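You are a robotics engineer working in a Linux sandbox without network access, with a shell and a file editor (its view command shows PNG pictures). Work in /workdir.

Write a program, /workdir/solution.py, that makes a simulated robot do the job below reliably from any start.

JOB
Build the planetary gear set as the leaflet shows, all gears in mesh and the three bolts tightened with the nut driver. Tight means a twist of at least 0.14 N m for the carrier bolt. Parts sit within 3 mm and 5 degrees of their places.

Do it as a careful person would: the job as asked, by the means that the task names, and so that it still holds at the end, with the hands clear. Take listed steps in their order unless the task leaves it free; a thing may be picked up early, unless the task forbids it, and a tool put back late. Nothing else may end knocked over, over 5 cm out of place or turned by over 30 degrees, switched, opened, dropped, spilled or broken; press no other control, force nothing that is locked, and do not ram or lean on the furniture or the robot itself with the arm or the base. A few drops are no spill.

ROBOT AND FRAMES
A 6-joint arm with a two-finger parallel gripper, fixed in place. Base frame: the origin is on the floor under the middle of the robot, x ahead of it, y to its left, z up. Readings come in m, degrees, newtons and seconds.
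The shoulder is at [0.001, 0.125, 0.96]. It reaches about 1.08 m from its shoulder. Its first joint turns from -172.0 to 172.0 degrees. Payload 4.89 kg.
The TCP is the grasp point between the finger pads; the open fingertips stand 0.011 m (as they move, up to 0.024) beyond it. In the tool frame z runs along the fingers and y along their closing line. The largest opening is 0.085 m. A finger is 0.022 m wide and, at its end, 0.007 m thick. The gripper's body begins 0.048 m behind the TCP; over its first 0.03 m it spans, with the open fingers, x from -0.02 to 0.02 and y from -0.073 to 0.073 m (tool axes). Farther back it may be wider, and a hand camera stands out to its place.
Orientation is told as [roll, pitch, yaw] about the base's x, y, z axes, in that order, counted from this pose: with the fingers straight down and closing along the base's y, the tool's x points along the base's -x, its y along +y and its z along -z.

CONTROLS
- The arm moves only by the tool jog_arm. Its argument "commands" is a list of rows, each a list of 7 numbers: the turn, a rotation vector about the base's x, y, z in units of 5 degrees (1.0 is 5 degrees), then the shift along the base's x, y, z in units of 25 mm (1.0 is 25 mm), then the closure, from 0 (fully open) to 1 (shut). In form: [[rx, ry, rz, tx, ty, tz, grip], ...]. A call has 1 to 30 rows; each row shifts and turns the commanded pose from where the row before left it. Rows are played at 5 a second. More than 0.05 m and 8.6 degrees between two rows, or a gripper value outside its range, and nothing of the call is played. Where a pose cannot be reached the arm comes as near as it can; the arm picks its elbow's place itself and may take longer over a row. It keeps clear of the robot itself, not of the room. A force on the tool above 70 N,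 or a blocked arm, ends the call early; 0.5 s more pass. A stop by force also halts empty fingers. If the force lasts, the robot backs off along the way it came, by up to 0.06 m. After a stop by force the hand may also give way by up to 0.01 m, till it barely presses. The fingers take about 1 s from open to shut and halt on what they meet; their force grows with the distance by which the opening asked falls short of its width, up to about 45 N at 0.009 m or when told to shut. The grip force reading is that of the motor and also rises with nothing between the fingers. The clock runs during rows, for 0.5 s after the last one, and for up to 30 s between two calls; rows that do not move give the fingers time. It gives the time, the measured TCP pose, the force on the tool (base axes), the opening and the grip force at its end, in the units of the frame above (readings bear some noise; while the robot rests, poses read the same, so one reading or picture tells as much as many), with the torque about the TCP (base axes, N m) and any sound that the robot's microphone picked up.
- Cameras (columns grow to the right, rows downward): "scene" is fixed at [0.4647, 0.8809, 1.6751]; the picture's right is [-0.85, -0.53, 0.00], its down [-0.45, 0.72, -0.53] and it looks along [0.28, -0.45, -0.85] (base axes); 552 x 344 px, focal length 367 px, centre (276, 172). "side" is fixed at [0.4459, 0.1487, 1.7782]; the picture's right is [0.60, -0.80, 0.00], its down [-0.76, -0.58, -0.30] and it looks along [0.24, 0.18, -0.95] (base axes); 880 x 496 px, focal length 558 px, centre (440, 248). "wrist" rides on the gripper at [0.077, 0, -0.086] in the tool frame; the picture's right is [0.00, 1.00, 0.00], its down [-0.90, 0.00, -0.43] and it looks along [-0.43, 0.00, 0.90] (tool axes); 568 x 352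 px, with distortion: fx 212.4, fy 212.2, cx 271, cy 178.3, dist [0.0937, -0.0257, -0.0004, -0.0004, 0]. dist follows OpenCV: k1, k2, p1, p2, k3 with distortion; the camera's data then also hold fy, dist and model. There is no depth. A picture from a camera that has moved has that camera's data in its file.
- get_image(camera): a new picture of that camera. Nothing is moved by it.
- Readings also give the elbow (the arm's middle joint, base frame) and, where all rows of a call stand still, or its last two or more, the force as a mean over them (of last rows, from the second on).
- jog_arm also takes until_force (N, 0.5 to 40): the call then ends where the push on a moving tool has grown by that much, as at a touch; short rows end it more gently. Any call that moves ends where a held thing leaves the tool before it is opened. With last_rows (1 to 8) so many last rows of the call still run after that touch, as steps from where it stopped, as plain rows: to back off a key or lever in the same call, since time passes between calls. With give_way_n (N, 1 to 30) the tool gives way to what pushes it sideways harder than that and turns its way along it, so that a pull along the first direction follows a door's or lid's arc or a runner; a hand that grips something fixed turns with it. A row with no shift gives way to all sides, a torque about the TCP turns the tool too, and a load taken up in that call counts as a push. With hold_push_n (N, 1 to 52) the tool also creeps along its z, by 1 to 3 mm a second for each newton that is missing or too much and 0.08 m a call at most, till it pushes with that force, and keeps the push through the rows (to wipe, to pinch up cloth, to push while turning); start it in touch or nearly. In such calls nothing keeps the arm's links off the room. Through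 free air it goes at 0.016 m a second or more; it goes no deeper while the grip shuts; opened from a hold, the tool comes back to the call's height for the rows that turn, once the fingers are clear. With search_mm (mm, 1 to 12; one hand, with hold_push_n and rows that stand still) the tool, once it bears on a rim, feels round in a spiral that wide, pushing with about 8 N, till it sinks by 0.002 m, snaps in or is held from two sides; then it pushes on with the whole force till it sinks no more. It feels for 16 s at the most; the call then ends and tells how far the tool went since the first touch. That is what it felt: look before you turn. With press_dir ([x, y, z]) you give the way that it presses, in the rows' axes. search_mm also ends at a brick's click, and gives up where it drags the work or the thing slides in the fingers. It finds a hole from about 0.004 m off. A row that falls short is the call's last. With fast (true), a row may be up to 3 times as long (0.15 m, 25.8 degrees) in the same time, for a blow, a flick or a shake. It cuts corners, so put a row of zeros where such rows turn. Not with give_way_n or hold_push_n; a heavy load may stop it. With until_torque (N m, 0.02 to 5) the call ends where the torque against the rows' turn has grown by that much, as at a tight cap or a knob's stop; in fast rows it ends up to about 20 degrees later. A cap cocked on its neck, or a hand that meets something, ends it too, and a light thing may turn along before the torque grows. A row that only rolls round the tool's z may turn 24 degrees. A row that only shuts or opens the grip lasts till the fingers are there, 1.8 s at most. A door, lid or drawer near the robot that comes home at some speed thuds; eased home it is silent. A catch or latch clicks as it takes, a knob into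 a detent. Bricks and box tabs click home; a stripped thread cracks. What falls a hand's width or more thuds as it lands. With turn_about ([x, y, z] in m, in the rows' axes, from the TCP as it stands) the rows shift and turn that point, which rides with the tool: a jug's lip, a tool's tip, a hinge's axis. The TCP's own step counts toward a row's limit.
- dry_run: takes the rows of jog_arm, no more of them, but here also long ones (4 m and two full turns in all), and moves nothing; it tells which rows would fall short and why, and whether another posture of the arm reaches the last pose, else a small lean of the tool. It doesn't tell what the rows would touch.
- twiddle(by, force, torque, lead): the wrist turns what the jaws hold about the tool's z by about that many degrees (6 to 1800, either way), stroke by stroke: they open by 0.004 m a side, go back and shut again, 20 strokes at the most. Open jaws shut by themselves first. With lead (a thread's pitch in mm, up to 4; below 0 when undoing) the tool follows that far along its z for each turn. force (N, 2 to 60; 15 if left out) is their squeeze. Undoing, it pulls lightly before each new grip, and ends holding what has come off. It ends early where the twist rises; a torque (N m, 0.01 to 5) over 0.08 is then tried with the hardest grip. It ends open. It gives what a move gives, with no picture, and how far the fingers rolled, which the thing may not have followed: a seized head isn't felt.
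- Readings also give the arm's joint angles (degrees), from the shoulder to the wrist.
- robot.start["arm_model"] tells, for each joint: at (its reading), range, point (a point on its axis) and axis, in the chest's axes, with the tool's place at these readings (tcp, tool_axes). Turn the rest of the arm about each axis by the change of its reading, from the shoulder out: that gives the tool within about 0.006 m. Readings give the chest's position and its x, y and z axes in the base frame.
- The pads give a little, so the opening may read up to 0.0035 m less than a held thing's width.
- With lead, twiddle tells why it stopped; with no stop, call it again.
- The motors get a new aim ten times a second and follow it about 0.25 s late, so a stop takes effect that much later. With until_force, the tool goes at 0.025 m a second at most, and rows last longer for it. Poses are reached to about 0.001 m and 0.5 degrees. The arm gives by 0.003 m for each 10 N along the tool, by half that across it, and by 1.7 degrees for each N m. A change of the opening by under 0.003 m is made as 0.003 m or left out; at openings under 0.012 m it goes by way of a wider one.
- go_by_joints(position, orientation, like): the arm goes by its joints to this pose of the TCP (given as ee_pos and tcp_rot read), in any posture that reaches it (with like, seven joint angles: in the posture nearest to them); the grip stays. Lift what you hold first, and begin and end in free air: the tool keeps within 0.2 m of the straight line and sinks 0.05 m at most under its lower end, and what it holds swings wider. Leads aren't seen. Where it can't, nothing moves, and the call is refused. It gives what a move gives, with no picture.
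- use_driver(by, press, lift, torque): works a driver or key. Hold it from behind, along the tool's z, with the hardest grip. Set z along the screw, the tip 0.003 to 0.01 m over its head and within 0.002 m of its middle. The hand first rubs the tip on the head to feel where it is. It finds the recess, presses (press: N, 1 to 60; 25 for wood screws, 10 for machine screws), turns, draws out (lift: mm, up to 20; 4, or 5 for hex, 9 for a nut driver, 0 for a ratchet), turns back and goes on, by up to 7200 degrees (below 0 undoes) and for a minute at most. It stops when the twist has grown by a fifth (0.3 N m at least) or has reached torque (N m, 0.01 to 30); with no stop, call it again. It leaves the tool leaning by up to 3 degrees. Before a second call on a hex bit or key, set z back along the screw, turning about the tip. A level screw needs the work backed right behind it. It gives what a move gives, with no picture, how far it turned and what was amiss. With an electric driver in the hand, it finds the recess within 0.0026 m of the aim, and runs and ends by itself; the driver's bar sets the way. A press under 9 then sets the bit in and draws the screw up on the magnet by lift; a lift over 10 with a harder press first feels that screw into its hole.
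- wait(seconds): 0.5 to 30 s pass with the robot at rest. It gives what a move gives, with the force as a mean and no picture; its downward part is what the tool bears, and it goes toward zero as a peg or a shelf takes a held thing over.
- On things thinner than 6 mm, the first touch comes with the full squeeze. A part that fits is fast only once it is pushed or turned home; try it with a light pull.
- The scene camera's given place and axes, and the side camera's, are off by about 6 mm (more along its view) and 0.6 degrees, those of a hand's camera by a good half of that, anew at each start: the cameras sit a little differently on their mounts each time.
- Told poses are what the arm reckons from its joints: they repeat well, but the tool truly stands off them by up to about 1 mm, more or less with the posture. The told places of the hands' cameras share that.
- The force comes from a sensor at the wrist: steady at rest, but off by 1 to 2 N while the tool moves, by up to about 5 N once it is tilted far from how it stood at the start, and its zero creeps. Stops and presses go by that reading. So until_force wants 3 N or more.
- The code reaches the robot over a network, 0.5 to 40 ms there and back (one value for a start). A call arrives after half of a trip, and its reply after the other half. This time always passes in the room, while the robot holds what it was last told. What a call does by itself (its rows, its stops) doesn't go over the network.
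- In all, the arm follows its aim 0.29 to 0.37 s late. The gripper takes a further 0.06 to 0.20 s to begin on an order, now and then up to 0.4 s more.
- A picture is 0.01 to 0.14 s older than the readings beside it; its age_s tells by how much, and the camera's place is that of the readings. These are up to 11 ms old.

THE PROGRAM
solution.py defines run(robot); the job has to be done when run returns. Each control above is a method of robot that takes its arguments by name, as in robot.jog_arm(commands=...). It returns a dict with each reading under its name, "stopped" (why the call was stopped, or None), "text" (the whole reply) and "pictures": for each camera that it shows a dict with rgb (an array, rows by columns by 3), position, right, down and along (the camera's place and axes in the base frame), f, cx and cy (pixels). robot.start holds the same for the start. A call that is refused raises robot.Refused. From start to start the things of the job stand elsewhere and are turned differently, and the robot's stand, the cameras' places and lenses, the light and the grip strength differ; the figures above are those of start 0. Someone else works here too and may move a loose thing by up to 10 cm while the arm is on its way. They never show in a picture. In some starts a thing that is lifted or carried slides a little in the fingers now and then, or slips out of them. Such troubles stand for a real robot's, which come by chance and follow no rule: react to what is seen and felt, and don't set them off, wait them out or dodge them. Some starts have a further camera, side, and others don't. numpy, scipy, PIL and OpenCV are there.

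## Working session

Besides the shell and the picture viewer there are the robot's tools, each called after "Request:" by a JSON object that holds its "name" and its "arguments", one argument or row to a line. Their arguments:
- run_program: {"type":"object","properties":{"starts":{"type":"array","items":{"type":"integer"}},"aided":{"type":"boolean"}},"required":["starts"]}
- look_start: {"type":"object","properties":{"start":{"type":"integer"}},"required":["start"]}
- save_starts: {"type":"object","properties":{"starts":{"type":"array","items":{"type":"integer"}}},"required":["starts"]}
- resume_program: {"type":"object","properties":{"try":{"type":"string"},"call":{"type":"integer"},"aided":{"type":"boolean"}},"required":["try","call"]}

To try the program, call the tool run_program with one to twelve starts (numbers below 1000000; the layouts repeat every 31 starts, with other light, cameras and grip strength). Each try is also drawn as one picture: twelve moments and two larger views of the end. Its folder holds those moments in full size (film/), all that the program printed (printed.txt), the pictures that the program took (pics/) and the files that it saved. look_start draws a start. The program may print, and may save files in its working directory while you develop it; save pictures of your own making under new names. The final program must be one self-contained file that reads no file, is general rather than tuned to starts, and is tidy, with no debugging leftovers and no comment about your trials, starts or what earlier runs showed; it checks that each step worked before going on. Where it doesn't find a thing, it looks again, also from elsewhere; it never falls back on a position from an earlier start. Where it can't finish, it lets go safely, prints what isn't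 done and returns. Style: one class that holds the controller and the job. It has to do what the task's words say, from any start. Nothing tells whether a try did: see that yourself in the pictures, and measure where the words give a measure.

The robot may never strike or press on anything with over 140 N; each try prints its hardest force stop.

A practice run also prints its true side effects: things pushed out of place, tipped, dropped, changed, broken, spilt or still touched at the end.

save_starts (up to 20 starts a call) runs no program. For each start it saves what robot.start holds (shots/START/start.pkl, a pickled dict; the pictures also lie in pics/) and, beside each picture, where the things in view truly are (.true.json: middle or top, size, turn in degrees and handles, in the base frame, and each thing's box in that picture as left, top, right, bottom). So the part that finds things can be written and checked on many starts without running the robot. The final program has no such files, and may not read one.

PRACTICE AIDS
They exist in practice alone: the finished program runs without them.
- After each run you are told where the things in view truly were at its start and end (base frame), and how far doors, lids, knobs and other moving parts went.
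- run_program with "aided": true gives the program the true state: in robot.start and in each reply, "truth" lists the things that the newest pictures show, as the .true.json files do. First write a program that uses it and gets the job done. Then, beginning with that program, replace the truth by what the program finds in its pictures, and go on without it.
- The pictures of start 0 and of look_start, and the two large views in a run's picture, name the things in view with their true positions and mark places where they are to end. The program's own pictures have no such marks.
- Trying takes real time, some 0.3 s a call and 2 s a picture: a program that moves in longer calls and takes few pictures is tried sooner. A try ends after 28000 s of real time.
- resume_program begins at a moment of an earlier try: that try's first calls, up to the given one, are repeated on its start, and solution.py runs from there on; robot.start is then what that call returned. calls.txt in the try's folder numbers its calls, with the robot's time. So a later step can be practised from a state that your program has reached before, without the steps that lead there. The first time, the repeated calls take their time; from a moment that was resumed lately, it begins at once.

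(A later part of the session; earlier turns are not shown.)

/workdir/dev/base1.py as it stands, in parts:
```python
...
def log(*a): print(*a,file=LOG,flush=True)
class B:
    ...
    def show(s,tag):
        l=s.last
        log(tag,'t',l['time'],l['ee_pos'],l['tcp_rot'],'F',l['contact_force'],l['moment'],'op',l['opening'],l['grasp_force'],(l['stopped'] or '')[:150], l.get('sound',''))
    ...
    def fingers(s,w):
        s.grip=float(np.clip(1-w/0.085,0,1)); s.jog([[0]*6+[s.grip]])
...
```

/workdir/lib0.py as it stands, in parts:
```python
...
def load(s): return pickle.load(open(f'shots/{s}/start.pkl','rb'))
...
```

```bash
mkdir -p /workdir/src; cd /workdir; cat > src/a_geometry.py <<'E'
"""Builds the planetary gear set of the leaflet with a six-joint arm and its wrist camera.

Lengths are in millimetres and angles in degrees.  A hand pose is the array
[x, y, z, yaw, pitch, roll] of the TCP; a positive pitch lifts the camera over the fingers.
A part's pose is its origin, in the middle of its underside, and its axes.
"""
import itertools
from types import SimpleNamespace as Record

import cv2
import numpy as np
from scipy import ndimage
from scipy.spatial.transform import Rotation

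UP = np.array([0.0, 0.0, 1.0])
FINGERS_DOWN = np.diag([-1.0, 1.0, -1.0])
FULL_OPENING = 85.0
NOMINAL_BENCH_HEIGHT = 740.0


# ---------------------------------------------------------------- geometry

def wrap(angle, period=360.0):
    return (angle + period / 2) % period - period / 2


def heading(angle):
    """Level unit vectors at these angles about the vertical."""
    angle = np.radians(angle)
    return np.stack([np.cos(angle), np.sin(angle), np.zeros_like(angle)], axis=-1)


def bearing(vector):
    return np.degrees(np.arctan2(vector[..., 1], vector[..., 0]))


def unit(vector):
    return vector / np.maximum(np.linalg.norm(vector, axis=-1, keepdims=True), 1e-9)


def level_gap(first, second):
    return np.linalg.norm(np.asarray(first)[..., :2] - np.asarray(second)[..., :2], axis=-1)


def turned(yaw=0.0, pitch=0.0, roll=0.0):
    return Rotation.from_euler("xyz", [roll, pitch, yaw], degrees=True).as_matrix()


def frame(origin, axes=None):
    return Record(origin=np.array(origin, float), axes=np.eye(3) if axes is None else axes)


def hand_frame(hand):
    return frame(hand[:3], turned(*hand[3:]) @ FINGERS_DOWN)


def to_world(pose, points):
    return np.asarray(points, float) @ pose.axes.T + pose.origin


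def compose(outer, inner):
    return frame(to_world(outer, inner.origin), outer.axes @ inner.axes)


def relative(outer, pose):
    return frame((pose.origin - outer.origin) @ outer.axes, outer.axes.T @ pose.axes)


def spin_of(pose):
    return float(bearing(pose.axes[:, 0]))


def lean_of(pose):
    return float(np.degrees(np.arccos(np.clip(pose.axes[2, 2], -1, 1))))


def fingertip(opening):
    """How far the fingertips stand beyond the TCP; they swing on an arc."""
    return float(np.interp(opening, [0, 13, 26, 38, 51, 68, 85], [23.8, 24.1, 23.6, 22.5, 20.6, 16.7, 10.9]))


def corners(xs, ys, zs):
    return np.array(list(itertools.product(xs, ys, zs)), float)


def circle(radius, z=0.0, count=24):
    return radius * heading(np.arange(count) * 360.0 / count) + z * UP


def gripper_solids(opening):
    """Convex point sets in the tool frame that cover what the camera sees of the gripper."""
    tip, half = fingertip(opening), opening / 2
    solids = [corners((-26, 26), (-40, 40), (-48, -70))]
    for side in (np.array([1, 1, 1]), np.array([1, -1, 1])):
        knuckle = corners((-14, 14), (half, half + 21), (tip - 40,))
        solids.append(side * corners((-12, 12), (half - 1, half + 8.5), (tip + 1, tip - 40)))
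        solids.append(side * np.vstack([knuckle, corners((-9, 9), (half + 1, half + 9), (tip - 6,))]))
        solids.append(side * np.vstack([knuckle, corners((-21, 21), (max(half - 30, 0), half + 33), (tip - 58, -62))]))
    return solids

E
cat > src/c_vision.py <<'E'

# ---------------------------------------------------------------- pictures

def project(view, points):
    """Pixel positions of points of the base frame."""
    local = (points - view.eye) @ view.axes.T
    depth = np.maximum(local[..., 2], 1.0)
    x, y = local[..., 0] / depth, local[..., 1] / depth
    k1, k2, p1, p2, k3 = view.dist
    r2 = np.minimum(x * x + y * y, 3.0)
    gain = 1 + r2 * (k1 + r2 * (k2 + r2 * k3))
    u = x * gain + 2 * p1 * x * y + p2 * (r2 + 2 * x * x)
    v = y * gain + 2 * p2 * x * y + p1 * (r2 + 2 * y * y)
    return np.stack([view.cx + view.fx * u, view.cy + view.fy * v], axis=-1)


def sample(image, pixels, outside=0.0):
    """Interpolated values of an image at pixel positions."""
    where = [pixels[..., 1], pixels[..., 0]]
    if image.ndim == 2:
        return ndimage.map_coordinates(image, where, order=1, cval=outside)
    return np.stack([sample(image[..., k], pixels, outside) for k in range(image.shape[2])], axis=-1)


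def mount_view(view, mount):
    """Sets a view's camera to its told place, corrected by the mount's shift and turn."""
    view.eye = view.told.origin + mount[:3] @ view.told.axes
    view.axes = Rotation.from_rotvec(mount[3:], degrees=True).as_matrix() @ view.told.axes


def make_view(picture, mount):
    """A picture with its camera, its colour ratios and a field of its edge directions."""
    left, _, right = np.linalg.svd([picture["right"], picture["down"], picture["along"]])
    raw = picture["rgb"].astype(np.float32)
    image = cv2.GaussianBlur(raw, (0, 0), 0.7)
    slope = (cv2.Sobel(image, cv2.CV_32F, 1, 0) + 1j * cv2.Sobel(image, cv2.CV_32F, 0, 1)) / 8
    power = (np.abs(slope) ** 2).sum(axis=2)
    grain = float(np.sqrt(np.median(power))) + 0.3
    logs = np.log(image + 8)
    view = Record(
        told=frame(1000 * np.asarray(picture["position"]), left @ right),
        fx=picture["f"], fy=picture.get("fy", picture["f"]), cx=picture["cx"], cy=picture["cy"],
        dist=picture.get("dist", np.zeros(5)), image=image, grain=grain,
        light=np.log(image.mean(axis=2) + 8),
        red=logs[..., 0] - logs[..., 1], blue=logs[..., 2] - logs[..., 1],
        edges=((slope ** 2).sum(axis=2) / (power + (2.5 * grain) ** 2)).astype(np.complex64),
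        clear=np.pad(np.ones((raw.shape[0] - 4, raw.shape[1] - 4), np.float32), 2))
    mount_view(view, mount)
    return view


def hidden(view, solids):
    """A copy of a view in which the outlines of these convex point sets count as unseen."""
    clear = view.clear.copy()
    for points in solids:
        hull = cv2.convexHull(np.clip(project(view, points), -4000, 4000).round().astype(np.int32))
        cv2.fillConvexPoly(clear, hull, 0.0)
    return Record(**{**vars(view), "clear": clear})


def outline(shape, pose, view):
    """The visible edges of a shape, as points, tangents and outward normals in its own frame."""
    eye = (view.eye - pose.origin) @ pose.axes
    rows = []
    for piece in shape:
        middle = np.array([piece.x, piece.y, 0.0])
        normals = circle(1.0, count=int(np.clip(4 * piece.radius, 16, 80)))
        tangents = np.cross(UP, normals)
        for z, facing in ((piece.top, 1), (piece.bottom, -1)):
            if z is None:
                continue
            points = middle + piece.radius * normals + z * UP
            face_seen = facing * (eye[2] - z) > 0
            wall_seen = ((eye - points) * normals).sum(axis=1) > 0
            if piece.hollow:
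                weights = np.full(len(points), 1.0 * face_seen)
            else:
                weights = np.where(wall_seen != face_seen, 1.0, 0.5 * face_seen)
            rows.append((points, tangents, normals, np.full(len(points), piece.hollow), weights * piece.weight))
        if piece.bottom is not None and not piece.hollow:
            heights = np.arange(piece.bottom + 0.5, piece.top, 0.8)[:, None] * UP
            for side in np.outer([1, -1], unit(np.cross(UP, eye - middle))):
                count = len(heights)
                rows.append((middle + piece.radius * side + heights, np.tile(UP, (count, 1)),
                             np.tile(side, (count, 1)), np.zeros(count, bool), np.full(count, piece.weight)))
    points, tangents, normals, dark, weights = (np.concatenate(column) for column in zip(*rows))
    pixels = project(view, to_world(pose, points))
    along = unit(project(view, to_world(pose, points + 0.1 * tangents)) - pixels)
    across = np.stack([along[:, 1], -along[:, 0]], axis=1)
    outward = project(view, to_world(pose, points + 0.1 * normals)) - pixels
    across *= np.where((across * outward).sum(axis=1) < 0, -1, 1)[:, None]
    keep = weights > 0
    return Record(points=points[keep], pixels=pixels[keep], across=across[keep], dark=dark[keep], weights=weights[keep])


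def agreement(view, pixels, across, weights):
    """Mean agreement, from -1 to 1, of the picture's edges with model edges at these pixels."""
    height, width = view.clear.shape
    columns = np.clip(pixels[..., 0].round().astype(int), 0, width - 1)
    rows = np.clip(pixels[..., 1].round().astype(int), 0, height - 1)
    seen = view.clear[rows, columns] * weights
    match = (view.edges[rows, columns] * (across[:, 0] - 1j * across[:, 1]) ** 2).real
    return (match * seen).sum(axis=-1) / np.maximum(seen.sum(axis=-1), 0.35 * weights.sum())


def search(view, shape, guesses, radius, step=1.0):
    """The best of these poses, each shifted level by up to radius, and its agreement."""
    ticks = np.arange(-int(radius / step), int(radius / step) + 1) * step
    shifts = corners(ticks, ticks, (0,))
    shifts = shifts[np.linalg.norm(shifts, axis=1) <= radius]
    best, best_score = guesses[0], -1.0
    for pose in guesses:
        edges = outline(shape, pose, view)
        pixels = project(view, to_world(pose, edges.points) + shifts[:, None])
        scores = agreement(view, pixels, edges.across, edges.weights)
        if scores.max() > best_score:
            best, best_score = frame(pose.origin + shifts[scores.argmax()], pose.axes), float(scores.max())
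    return best, best_score


def nearest_edges(view, edges, reach):
    """For each model point, the place of the picture's edge across it, and a weight."""
    ticks = np.arange(-reach - 1, reach + 1.01, 0.25)
    lines = edges.pixels[:, None] + ticks[:, None] * edges.across[:, None]
    profile = sample(view.image, lines)
    steps, ticks = profile[:, 6:] - profile[:, :-6], ticks[3:-3]
    strength = np.linalg.norm(steps, axis=2) * (~edges.dark[:, None] | (steps.sum(axis=2) > 0))
    peaks = (strength[:, 1:-1] >= strength[:, :-2]) & (strength[:, 1:-1] > strength[:, 2:])
    merit = peaks * strength[:, 1:-1] * np.exp(-0.5 * (ticks[1:-1] / (0.6 * reach)) ** 2)
    rows, best = np.arange(len(merit)), merit.argmax(axis=1) + 1
    before, peak, after = (strength[rows, best + k] for k in (-1, 0, 1))
    offsets = ticks[best] + 0.125 * (before - after) / np.minimum(before - 2 * peak + after, -1e-6)
    usable = (merit.max(axis=1) > 0) & (sample(view.clear, lines).min(axis=1) > 0.99)
    weights = usable * edges.weights * np.clip(peak / (6 * view.grain) - 0.3, 0, 1)
    return edges.pixels + (usable * offsets)[:, None] * edges.across, weights


def refine(views, shape, pose, slack, reaches=(2.5, 2.0, 1.5, 1.5), mount=None):
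    """Fits a shape to the edges in some views; gives its pose and its agreement.

    slack says how far the pose may be off: along x, y, z and about x, y, z.
    A mount, where given, is fitted too and changed in place.
    """
    free = np.array(list(slack) + ([] if mount is None else [5, 5, 5, 0.6, 0.6, 0.6]), float)
    first_mount = None if mount is None else mount.copy()

    def posed(change):
        change = change * free
        if mount is not None:
            mount[:] = first_mount + change[6:]
            for view in views:
                mount_view(view, mount)
        return frame(pose.origin + change[:3], Rotation.from_rotvec(change[3:6], degrees=True).as_matrix() @ pose.axes)

    def misses(change):
        moved = posed(change)
        return np.concatenate([((project(view, to_world(moved, edges.points)) - places) * edges.across).sum(axis=1)
                               for view, edges, (places, _) in zip(views, outlines, matches)])

    change = np.zeros(len(free))
    for reach in reaches:
        outlines = [outline(shape, posed(change), view) for view in views]
        matches = [nearest_edges(view, edges, reach) for view, edges in zip(views, outlines)]
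        trust = np.concatenate([weights for _, weights in matches])
        errors = misses(change)
        slopes = np.stack([(misses(change + 0.01 * row) - errors) / 0.01 for row in np.eye(len(free))], axis=1)
        step = np.zeros(len(free))
        for _ in range(4):
            weights = trust / (1 + ((errors + slopes @ step) / (0.25 * reach)) ** 2)
            step = -np.linalg.solve(slopes.T * weights @ slopes + np.eye(len(free)), slopes.T * weights @ errors + change)
        change += step
    fitted = posed(change)
    outlines = [outline(shape, fitted, view) for view in views]
    scores = [agreement(view, edges.pixels, edges.across, edges.weights) for view, edges in zip(views, outlines)]
    return fitted, float(np.mean(scores))


def ring_values(view, image, pose, radius, z, count=48):
    """The values of one of a view's images round a circle on a part, where that is not hidden."""
    pixels = project(view, to_world(pose, circle(radius, z, count)))
    return sample(image, pixels)[sample(view.clear, pixels) > 0.99]


def tooth_phase(views, pose, gear):
    """The angle of a gear's teeth about its axis, in its own frame, and how clearly they show."""
    angles = np.arange(720) * 0.5
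    total, seen = 0j, 1.0
    for view, radius in itertools.product(views, gear.tooth_radii):
        pixels = project(view, to_world(pose, circle(radius, gear.tooth_top, len(angles))))
        clear = sample(view.clear, pixels) > 0.99
        values = sample(view.light, pixels) + 1.5 * sample(view.red, pixels)
        span = len(angles) // gear.teeth
        values -= ndimage.uniform_filter1d(values, span, mode="wrap")
        clear = ndimage.minimum_filter1d(clear, span, mode="wrap")
        total += (clear * values * np.exp(1j * np.radians(gear.teeth * angles))).sum()
        seen += clear.sum()
    return np.degrees(np.angle(total)) / gear.teeth, abs(total) / seen

E
cat > dev/off.py <<'E'
import sys,glob,pickle
import numpy as np, cv2
G={}
def load_src(parts=('a','b','c')):
    for f in sorted(glob.glob('/workdir/src/*.py')):
        if f.split('/')[-1][0] in parts: exec(compile(open(f).read(),f,'exec'),G)
    return G
def hand_of(st):
    r,p,y=st['tcp_rot']; return np.r_[np.array(st['ee_pos'])*1000,y,p,r]
def view_of(pic,st,mount=np.zeros(6)):
    v=G['make_view'](pic,mount)
    if 'dist' in pic:
        h=G['hand_frame'](hand_of(st)); v=G['hidden'](v,[G['to_world'](h,s) for s in G['gripper_solids'](st['opening']*1000)])
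    return v
def overlay(view,shape,pose,n=400,half=None,label=''):
    e=G['outline'](shape,pose,view); uv=e.pixels; c=(uv.min(0)+uv.max(0))/2; half=half or max((uv.max(0)-uv.min(0)).max()*0.7,20)
    k=n/2/half; M=np.array([[1/k,0,c[0]-half],[0,1/k,c[1]-half]])
    im=view.image[:,:,::-1].copy(); im[view.clear<.5]=im[view.clear<.5]*0.7+[40,0,0]
    a=cv2.warpAffine(im,M,(n,n),flags=cv2.INTER_CUBIC|cv2.WARP_INVERSE_MAP)
    a=(255*(np.clip(a,0,255)/255.)**0.7).astype(np.uint8)
    for q in (uv-c+half)*k: cv2.circle(a,tuple(np.round(q).astype(int)),1,(255,0,255),-1)
    cv2.putText(a,label,(3,14),0,.45,(0,255,255),1)
    return a
def sheet(ims,cols,path='/tmp/a.png'):
    ims=list(ims)
    while len(ims)%cols: ims.append(ims[0]*0)
    cv2.imwrite(path,np.vstack([np.hstack(ims[i:i+cols]) for i in range(0,len(ims),cols)]))
E
cat > /tmp/t1.py <<'E'
import sys; sys.path.insert(0,'/workdir/dev')
from off import *
globals().update(load_src('ac'))
L=pickle.load(open('runs/005_start0/log.pkl','rb'))
ims=[]
for n,l,st in L:
    if n in ('g0.00','g0.40','g0.70','g1.00'):
        v=view_of(l['pictures']['wrist'],st); im=(255*(v.image[:,:,::-1]/255)**.6).astype(np.uint8).copy()
        cs,_=cv2.findContours((v.clear<.5).astype(np.uint8),cv2.RETR_LIST,cv2.CHAIN_APPROX_NONE); cv2.drawContours(im,cs,-1,(255,0,255),1); ims.append(im[150:])
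sheet(ims,2,'/tmp/b.png')
ims=[]
for s in (1,4,21,6):
    L=pickle.load(open(f'runs/008_start{s}/log.pkl','rb'))
    c=np.mean([t['centre'] for t in L[0][3] if 'washer' in t['name']],0)*1000
    g=np.arange(-200,200,1.); X,Y=np.meshgrid(c[0]+g,c[1]+g); P=np.stack([X,Y,X*0+746],-1)
    best=np.full(X.shape,-1.); out=np.zeros(X.shape+(5,))
    for n,p,st,_ in L:
        if n!='survey': continue
        v=view_of(p,st); px=project(v,P); q=unit(v.eye-P)[...,2]*(sample(v.clear,px)>.99)
        val=np.dstack([sample(v.image,px),sample(v.red,px),sample(v.blue,px)]); m=q>best; best[m]=q[m]; out[m]=val[m]
    gr=out[...,3]<-0.2; r0,b0=np.median(out[gr][:,3:],0); print(s,r0,b0,v.grain)
    ims+=[np.clip(out[...,2::-1]*1.3,0,255).astype(np.uint8),cv2.applyColorMap(np.clip((out[...,3]-r0+.2)/1.6*255,0,255).astype(np.uint8),cv2.COLORMAP_TURBO),cv2.applyColorMap(np.clip((out[...,4]-b0+1)/1.6*255,0,255).astype(np.uint8),cv2.COLORMAP_TURBO)]
sheet([ims[i*3+k] for k in range(3) for i in range(4)],4)
E
python3 /tmp/t1.py
```

```text
1 -0.23603227734565735 -0.204722598195076 1.4400998830795289
4 -0.21216066181659698 -0.291083425283432 1.263904082775116
21 -0.23377486318349838 -0.20236650854349136 2.4331048011779783
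6 -0.30517347157001495 -0.12710803002119064 2.040402579307556
```

View /tmp/a.png

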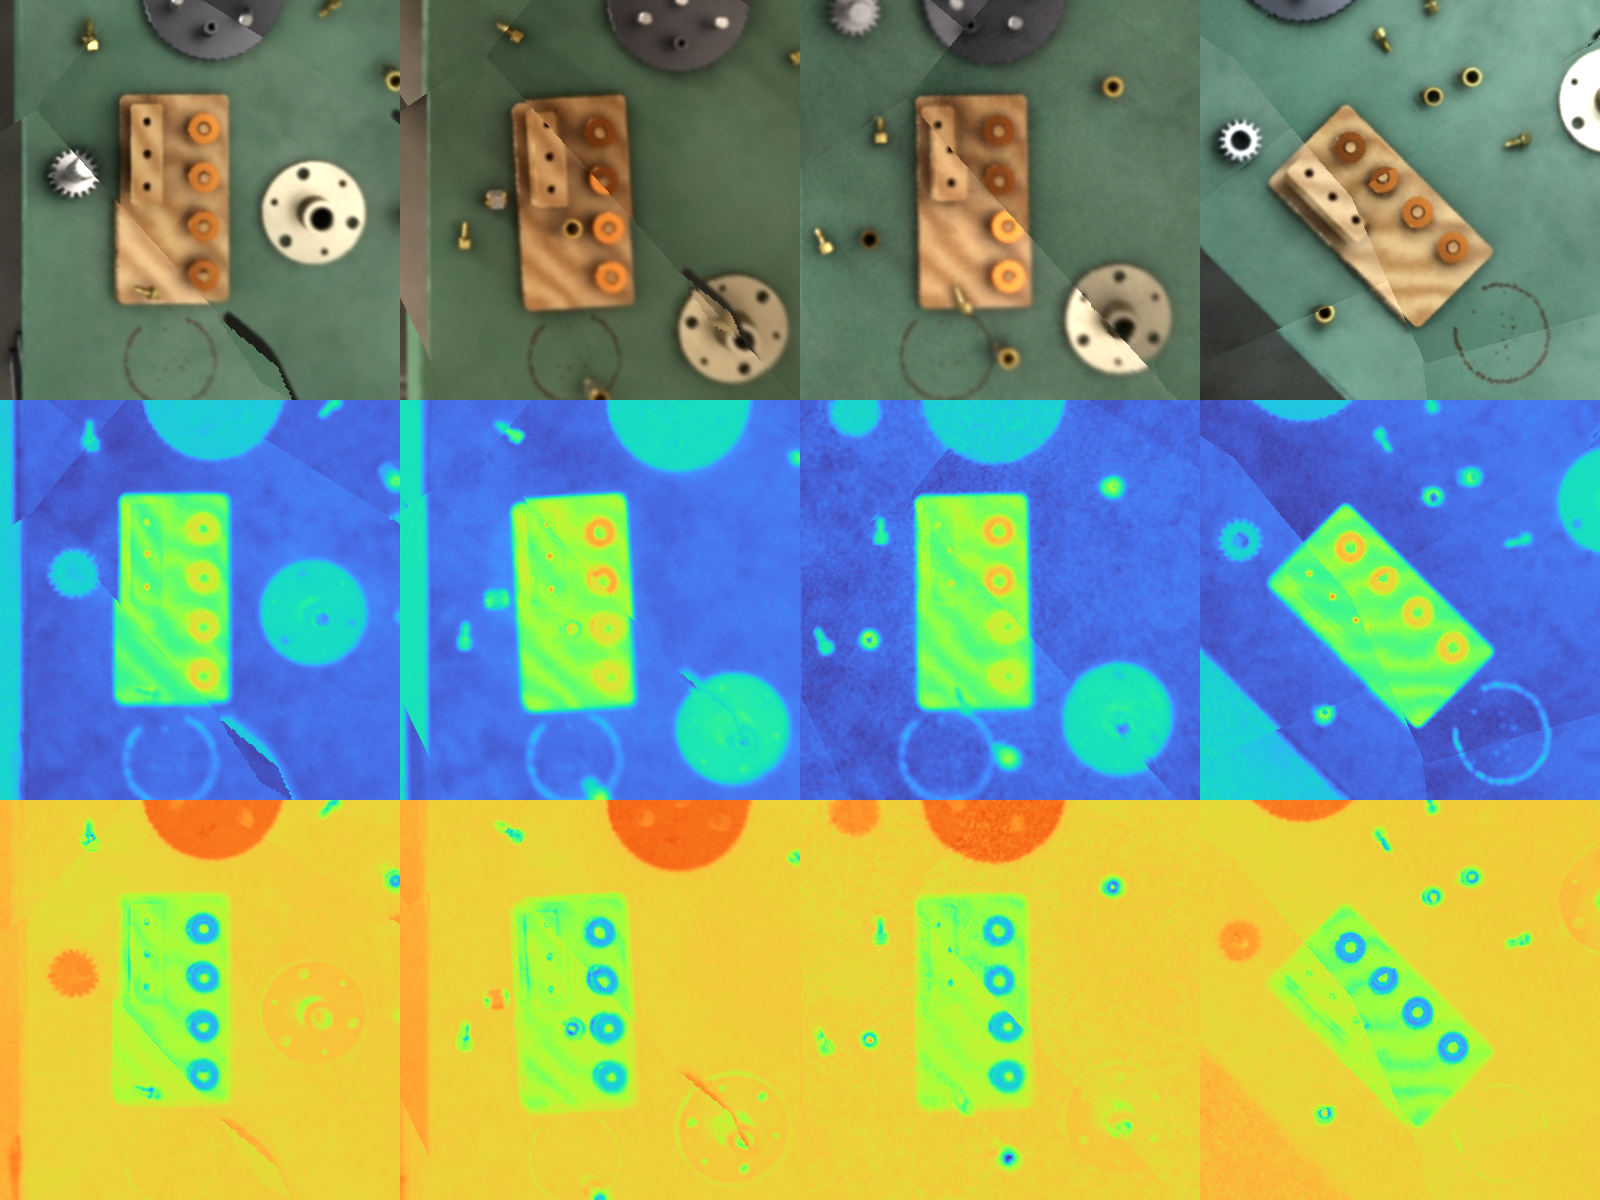

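View /tmp/b.png

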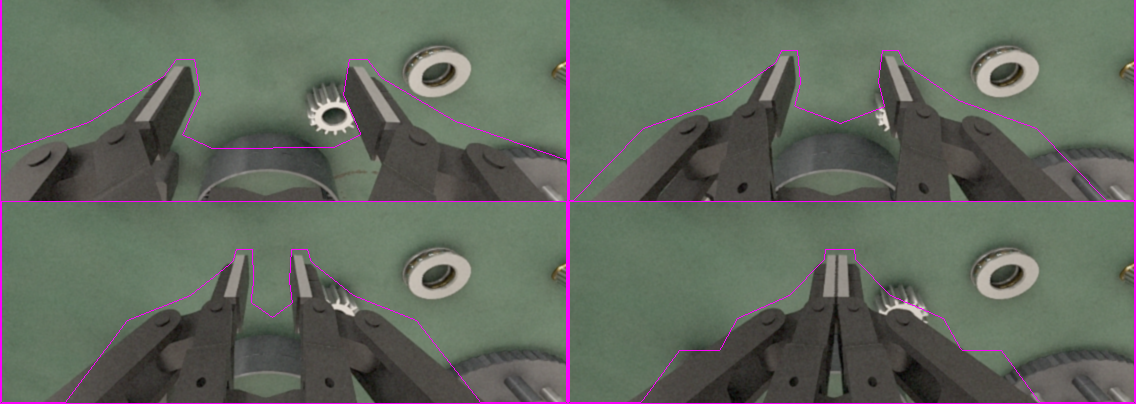

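```bash
cd /workdir && ls -la . src dev runs && cat src/a_geometry.py
```

```text
.:
total 52
drwxr-xr-x  8 agent agent 4096 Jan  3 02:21 .
drwxr-xr-x 22 root  root  4096 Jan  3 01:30 ..
drwxr-xr-x  2 agent agent 4096 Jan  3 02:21 dev
-rw-r--r--  1 agent agent  920 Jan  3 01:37 lib0.py
drwxr-xr-x  2 agent agent 4096 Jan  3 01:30 pics
drwxr-xr-x 16 agent agent 4096 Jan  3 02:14 runs
drwxr-xr-x 37 agent agent 4096 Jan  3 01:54 shots
-rw-r--r--  1 agent agent  617 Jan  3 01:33 show_truth.py
-rw-r--r--  1 agent agent 3554 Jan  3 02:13 solution.py
drwxr-xr-x  2 agent agent 4096 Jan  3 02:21 src
drwxr-xr-x  3 agent agent 4096 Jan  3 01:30 start0
-rw-r--r--  1 agent agent  842 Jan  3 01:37 summ.py

dev:
total 24
drwxr-xr-x 2 agent agent 4096 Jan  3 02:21 .
drwxr-xr-x 8 agent agent 4096 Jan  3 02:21 ..
-rw-r--r-- 1 agent agent 1595 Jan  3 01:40 base0.py
-rw-r--r-- 1 agent agent 2458 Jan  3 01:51 base1.py
-rw-r--r-- 1 agent agent 3665 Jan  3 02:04 meas.py
-rw-r--r-- 1 agent agent 1378 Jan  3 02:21 off.py

runs:
total 64
drwxr-xr-x 16 agent agent 4096 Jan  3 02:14 .
drwxr-xr-x  8 agent agent 4096 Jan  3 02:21 ..
drwxr-xr-x  4 agent agent 4096 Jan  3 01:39 003_start0
drwxr-xr-x  4 agent agent 4096 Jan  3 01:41 004_start0
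drwxr-xr-x  4 agent agent 4096 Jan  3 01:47 005_start0
drwxr-xr-x  4 agent agent 4096 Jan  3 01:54 006_start18
drwxr-xr-x  4 agent agent 4096 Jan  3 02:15 008_start1
drwxr-xr-x  4 agent agent 4096 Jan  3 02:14 008_start10
drwxr-xr-x  4 agent agent 4096 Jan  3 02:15 008_start12
drwxr-xr-x  4 agent agent 4096 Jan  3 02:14 008_start14
drwxr-xr-x  4 agent agent 4096 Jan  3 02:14 008_start19
drwxr-xr-x  4 agent agent 4096 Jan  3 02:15 008_start21
drwxr-xr-x  4 agent agent 4096 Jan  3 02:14 008_start28
drwxr-xr-x  4 agent agent 4096 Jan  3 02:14 008_start31
drwxr-xr-x  4 agent agent 4096 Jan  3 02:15 008_start4
drwxr-xr-x  4 agent agent 4096 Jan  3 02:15 008_start6

src:
total 24
drwxr-xr-x 2 agent agent  4096 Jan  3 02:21 .
drwxr-xr-x 8 agent agent  4096 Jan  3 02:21 ..
-rw-r--r-- 1 agent agent  3225 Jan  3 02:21 a_geometry.py
-rw-r--r-- 1 agent agent 10387 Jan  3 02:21 c_vision.py
"""Builds the planetary gear set of the leaflet with a six-joint arm and its wrist camera.

Lengths are in millimetres and angles in degrees.  A hand pose is the array
[x, y, z, yaw, pitch, roll] of the TCP; a positive pitch lifts the camera over the fingers.
A part's pose is its origin, in the middle of its underside, and its axes.
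"""
import itertools
from types import SimpleNamespace as Record

import cv2
import numpy as np
from scipy import ndimage
from scipy.spatial.transform import Rotation

UP = np.array([0.0, 0.0, 1.0])
FINGERS_DOWN = np.diag([-1.0, 1.0, -1.0])
FULL_OPENING = 85.0
NOMINAL_BENCH_HEIGHT = 740.0


# ---------------------------------------------------------------- geometry

def wrap(angle, period=360.0):
    return (angle + period / 2) % period - period / 2


def heading(angle):
    """Level unit vectors at these angles about the vertical."""
    angle = np.radians(angle)
    return np.stack([np.cos(angle), np.sin(angle), np.zeros_like(angle)], axis=-1)


def bearing(vector):
    return np.degrees(np.arctan2(vector[..., 1], vector[..., 0]))


def unit(vector):
    return vector / np.maximum(np.linalg.norm(vector, axis=-1, keepdims=True), 1e-9)


def level_gap(first, second):
    return np.linalg.norm(np.asarray(first)[..., :2] - np.asarray(second)[..., :2], axis=-1)


def turned(yaw=0.0, pitch=0.0, roll=0.0):
    return Rotation.from_euler("xyz", [roll, pitch, yaw], degrees=True).as_matrix()


def frame(origin, axes=None):
    return Record(origin=np.array(origin, float), axes=np.eye(3) if axes is None else axes)


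def hand_frame(hand):
    return frame(hand[:3], turned(*hand[3:]) @ FINGERS_DOWN)


def to_world(pose, points):
    return np.asarray(points, float) @ pose.axes.T + pose.origin


def compose(outer, inner):
    return frame(to_world(outer, inner.origin), outer.axes @ inner.axes)


def relative(outer, pose):
    return frame((pose.origin - outer.origin) @ outer.axes, outer.axes.T @ pose.axes)


def spin_of(pose):
    return float(bearing(pose.axes[:, 0]))


def lean_of(pose):
    return float(np.degrees(np.arccos(np.clip(pose.axes[2, 2], -1, 1))))


def fingertip(opening):
    """How far the fingertips stand beyond the TCP; they swing on an arc."""
    return float(np.interp(opening, [0, 13, 26, 38, 51, 68, 85], [23.8, 24.1, 23.6, 22.5, 20.6, 16.7, 10.9]))


def corners(xs, ys, zs):
    return np.array(list(itertools.product(xs, ys, zs)), float)


def circle(radius, z=0.0, count=24):
    return radius * heading(np.arange(count) * 360.0 / count) + z * UP


def gripper_solids(opening):
    """Convex point sets in the tool frame that cover what the camera sees of the gripper."""
    tip, half = fingertip(opening), opening / 2
    solids = [corners((-26, 26), (-40, 40), (-48, -70))]
    for side in (np.array([1, 1, 1]), np.array([1, -1, 1])):
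        knuckle = corners((-14, 14), (half, half + 21), (tip - 40,))
        solids.append(side * corners((-12, 12), (half - 1, half + 8.5), (tip + 1, tip - 40)))
        solids.append(side * np.vstack([knuckle, corners((-9, 9), (half + 1, half + 9), (tip - 6,))]))
        solids.append(side * np.vstack([knuckle, corners((-21, 21), (max(half - 30, 0), half + 33), (tip - 58, -62))]))
    return solids
```

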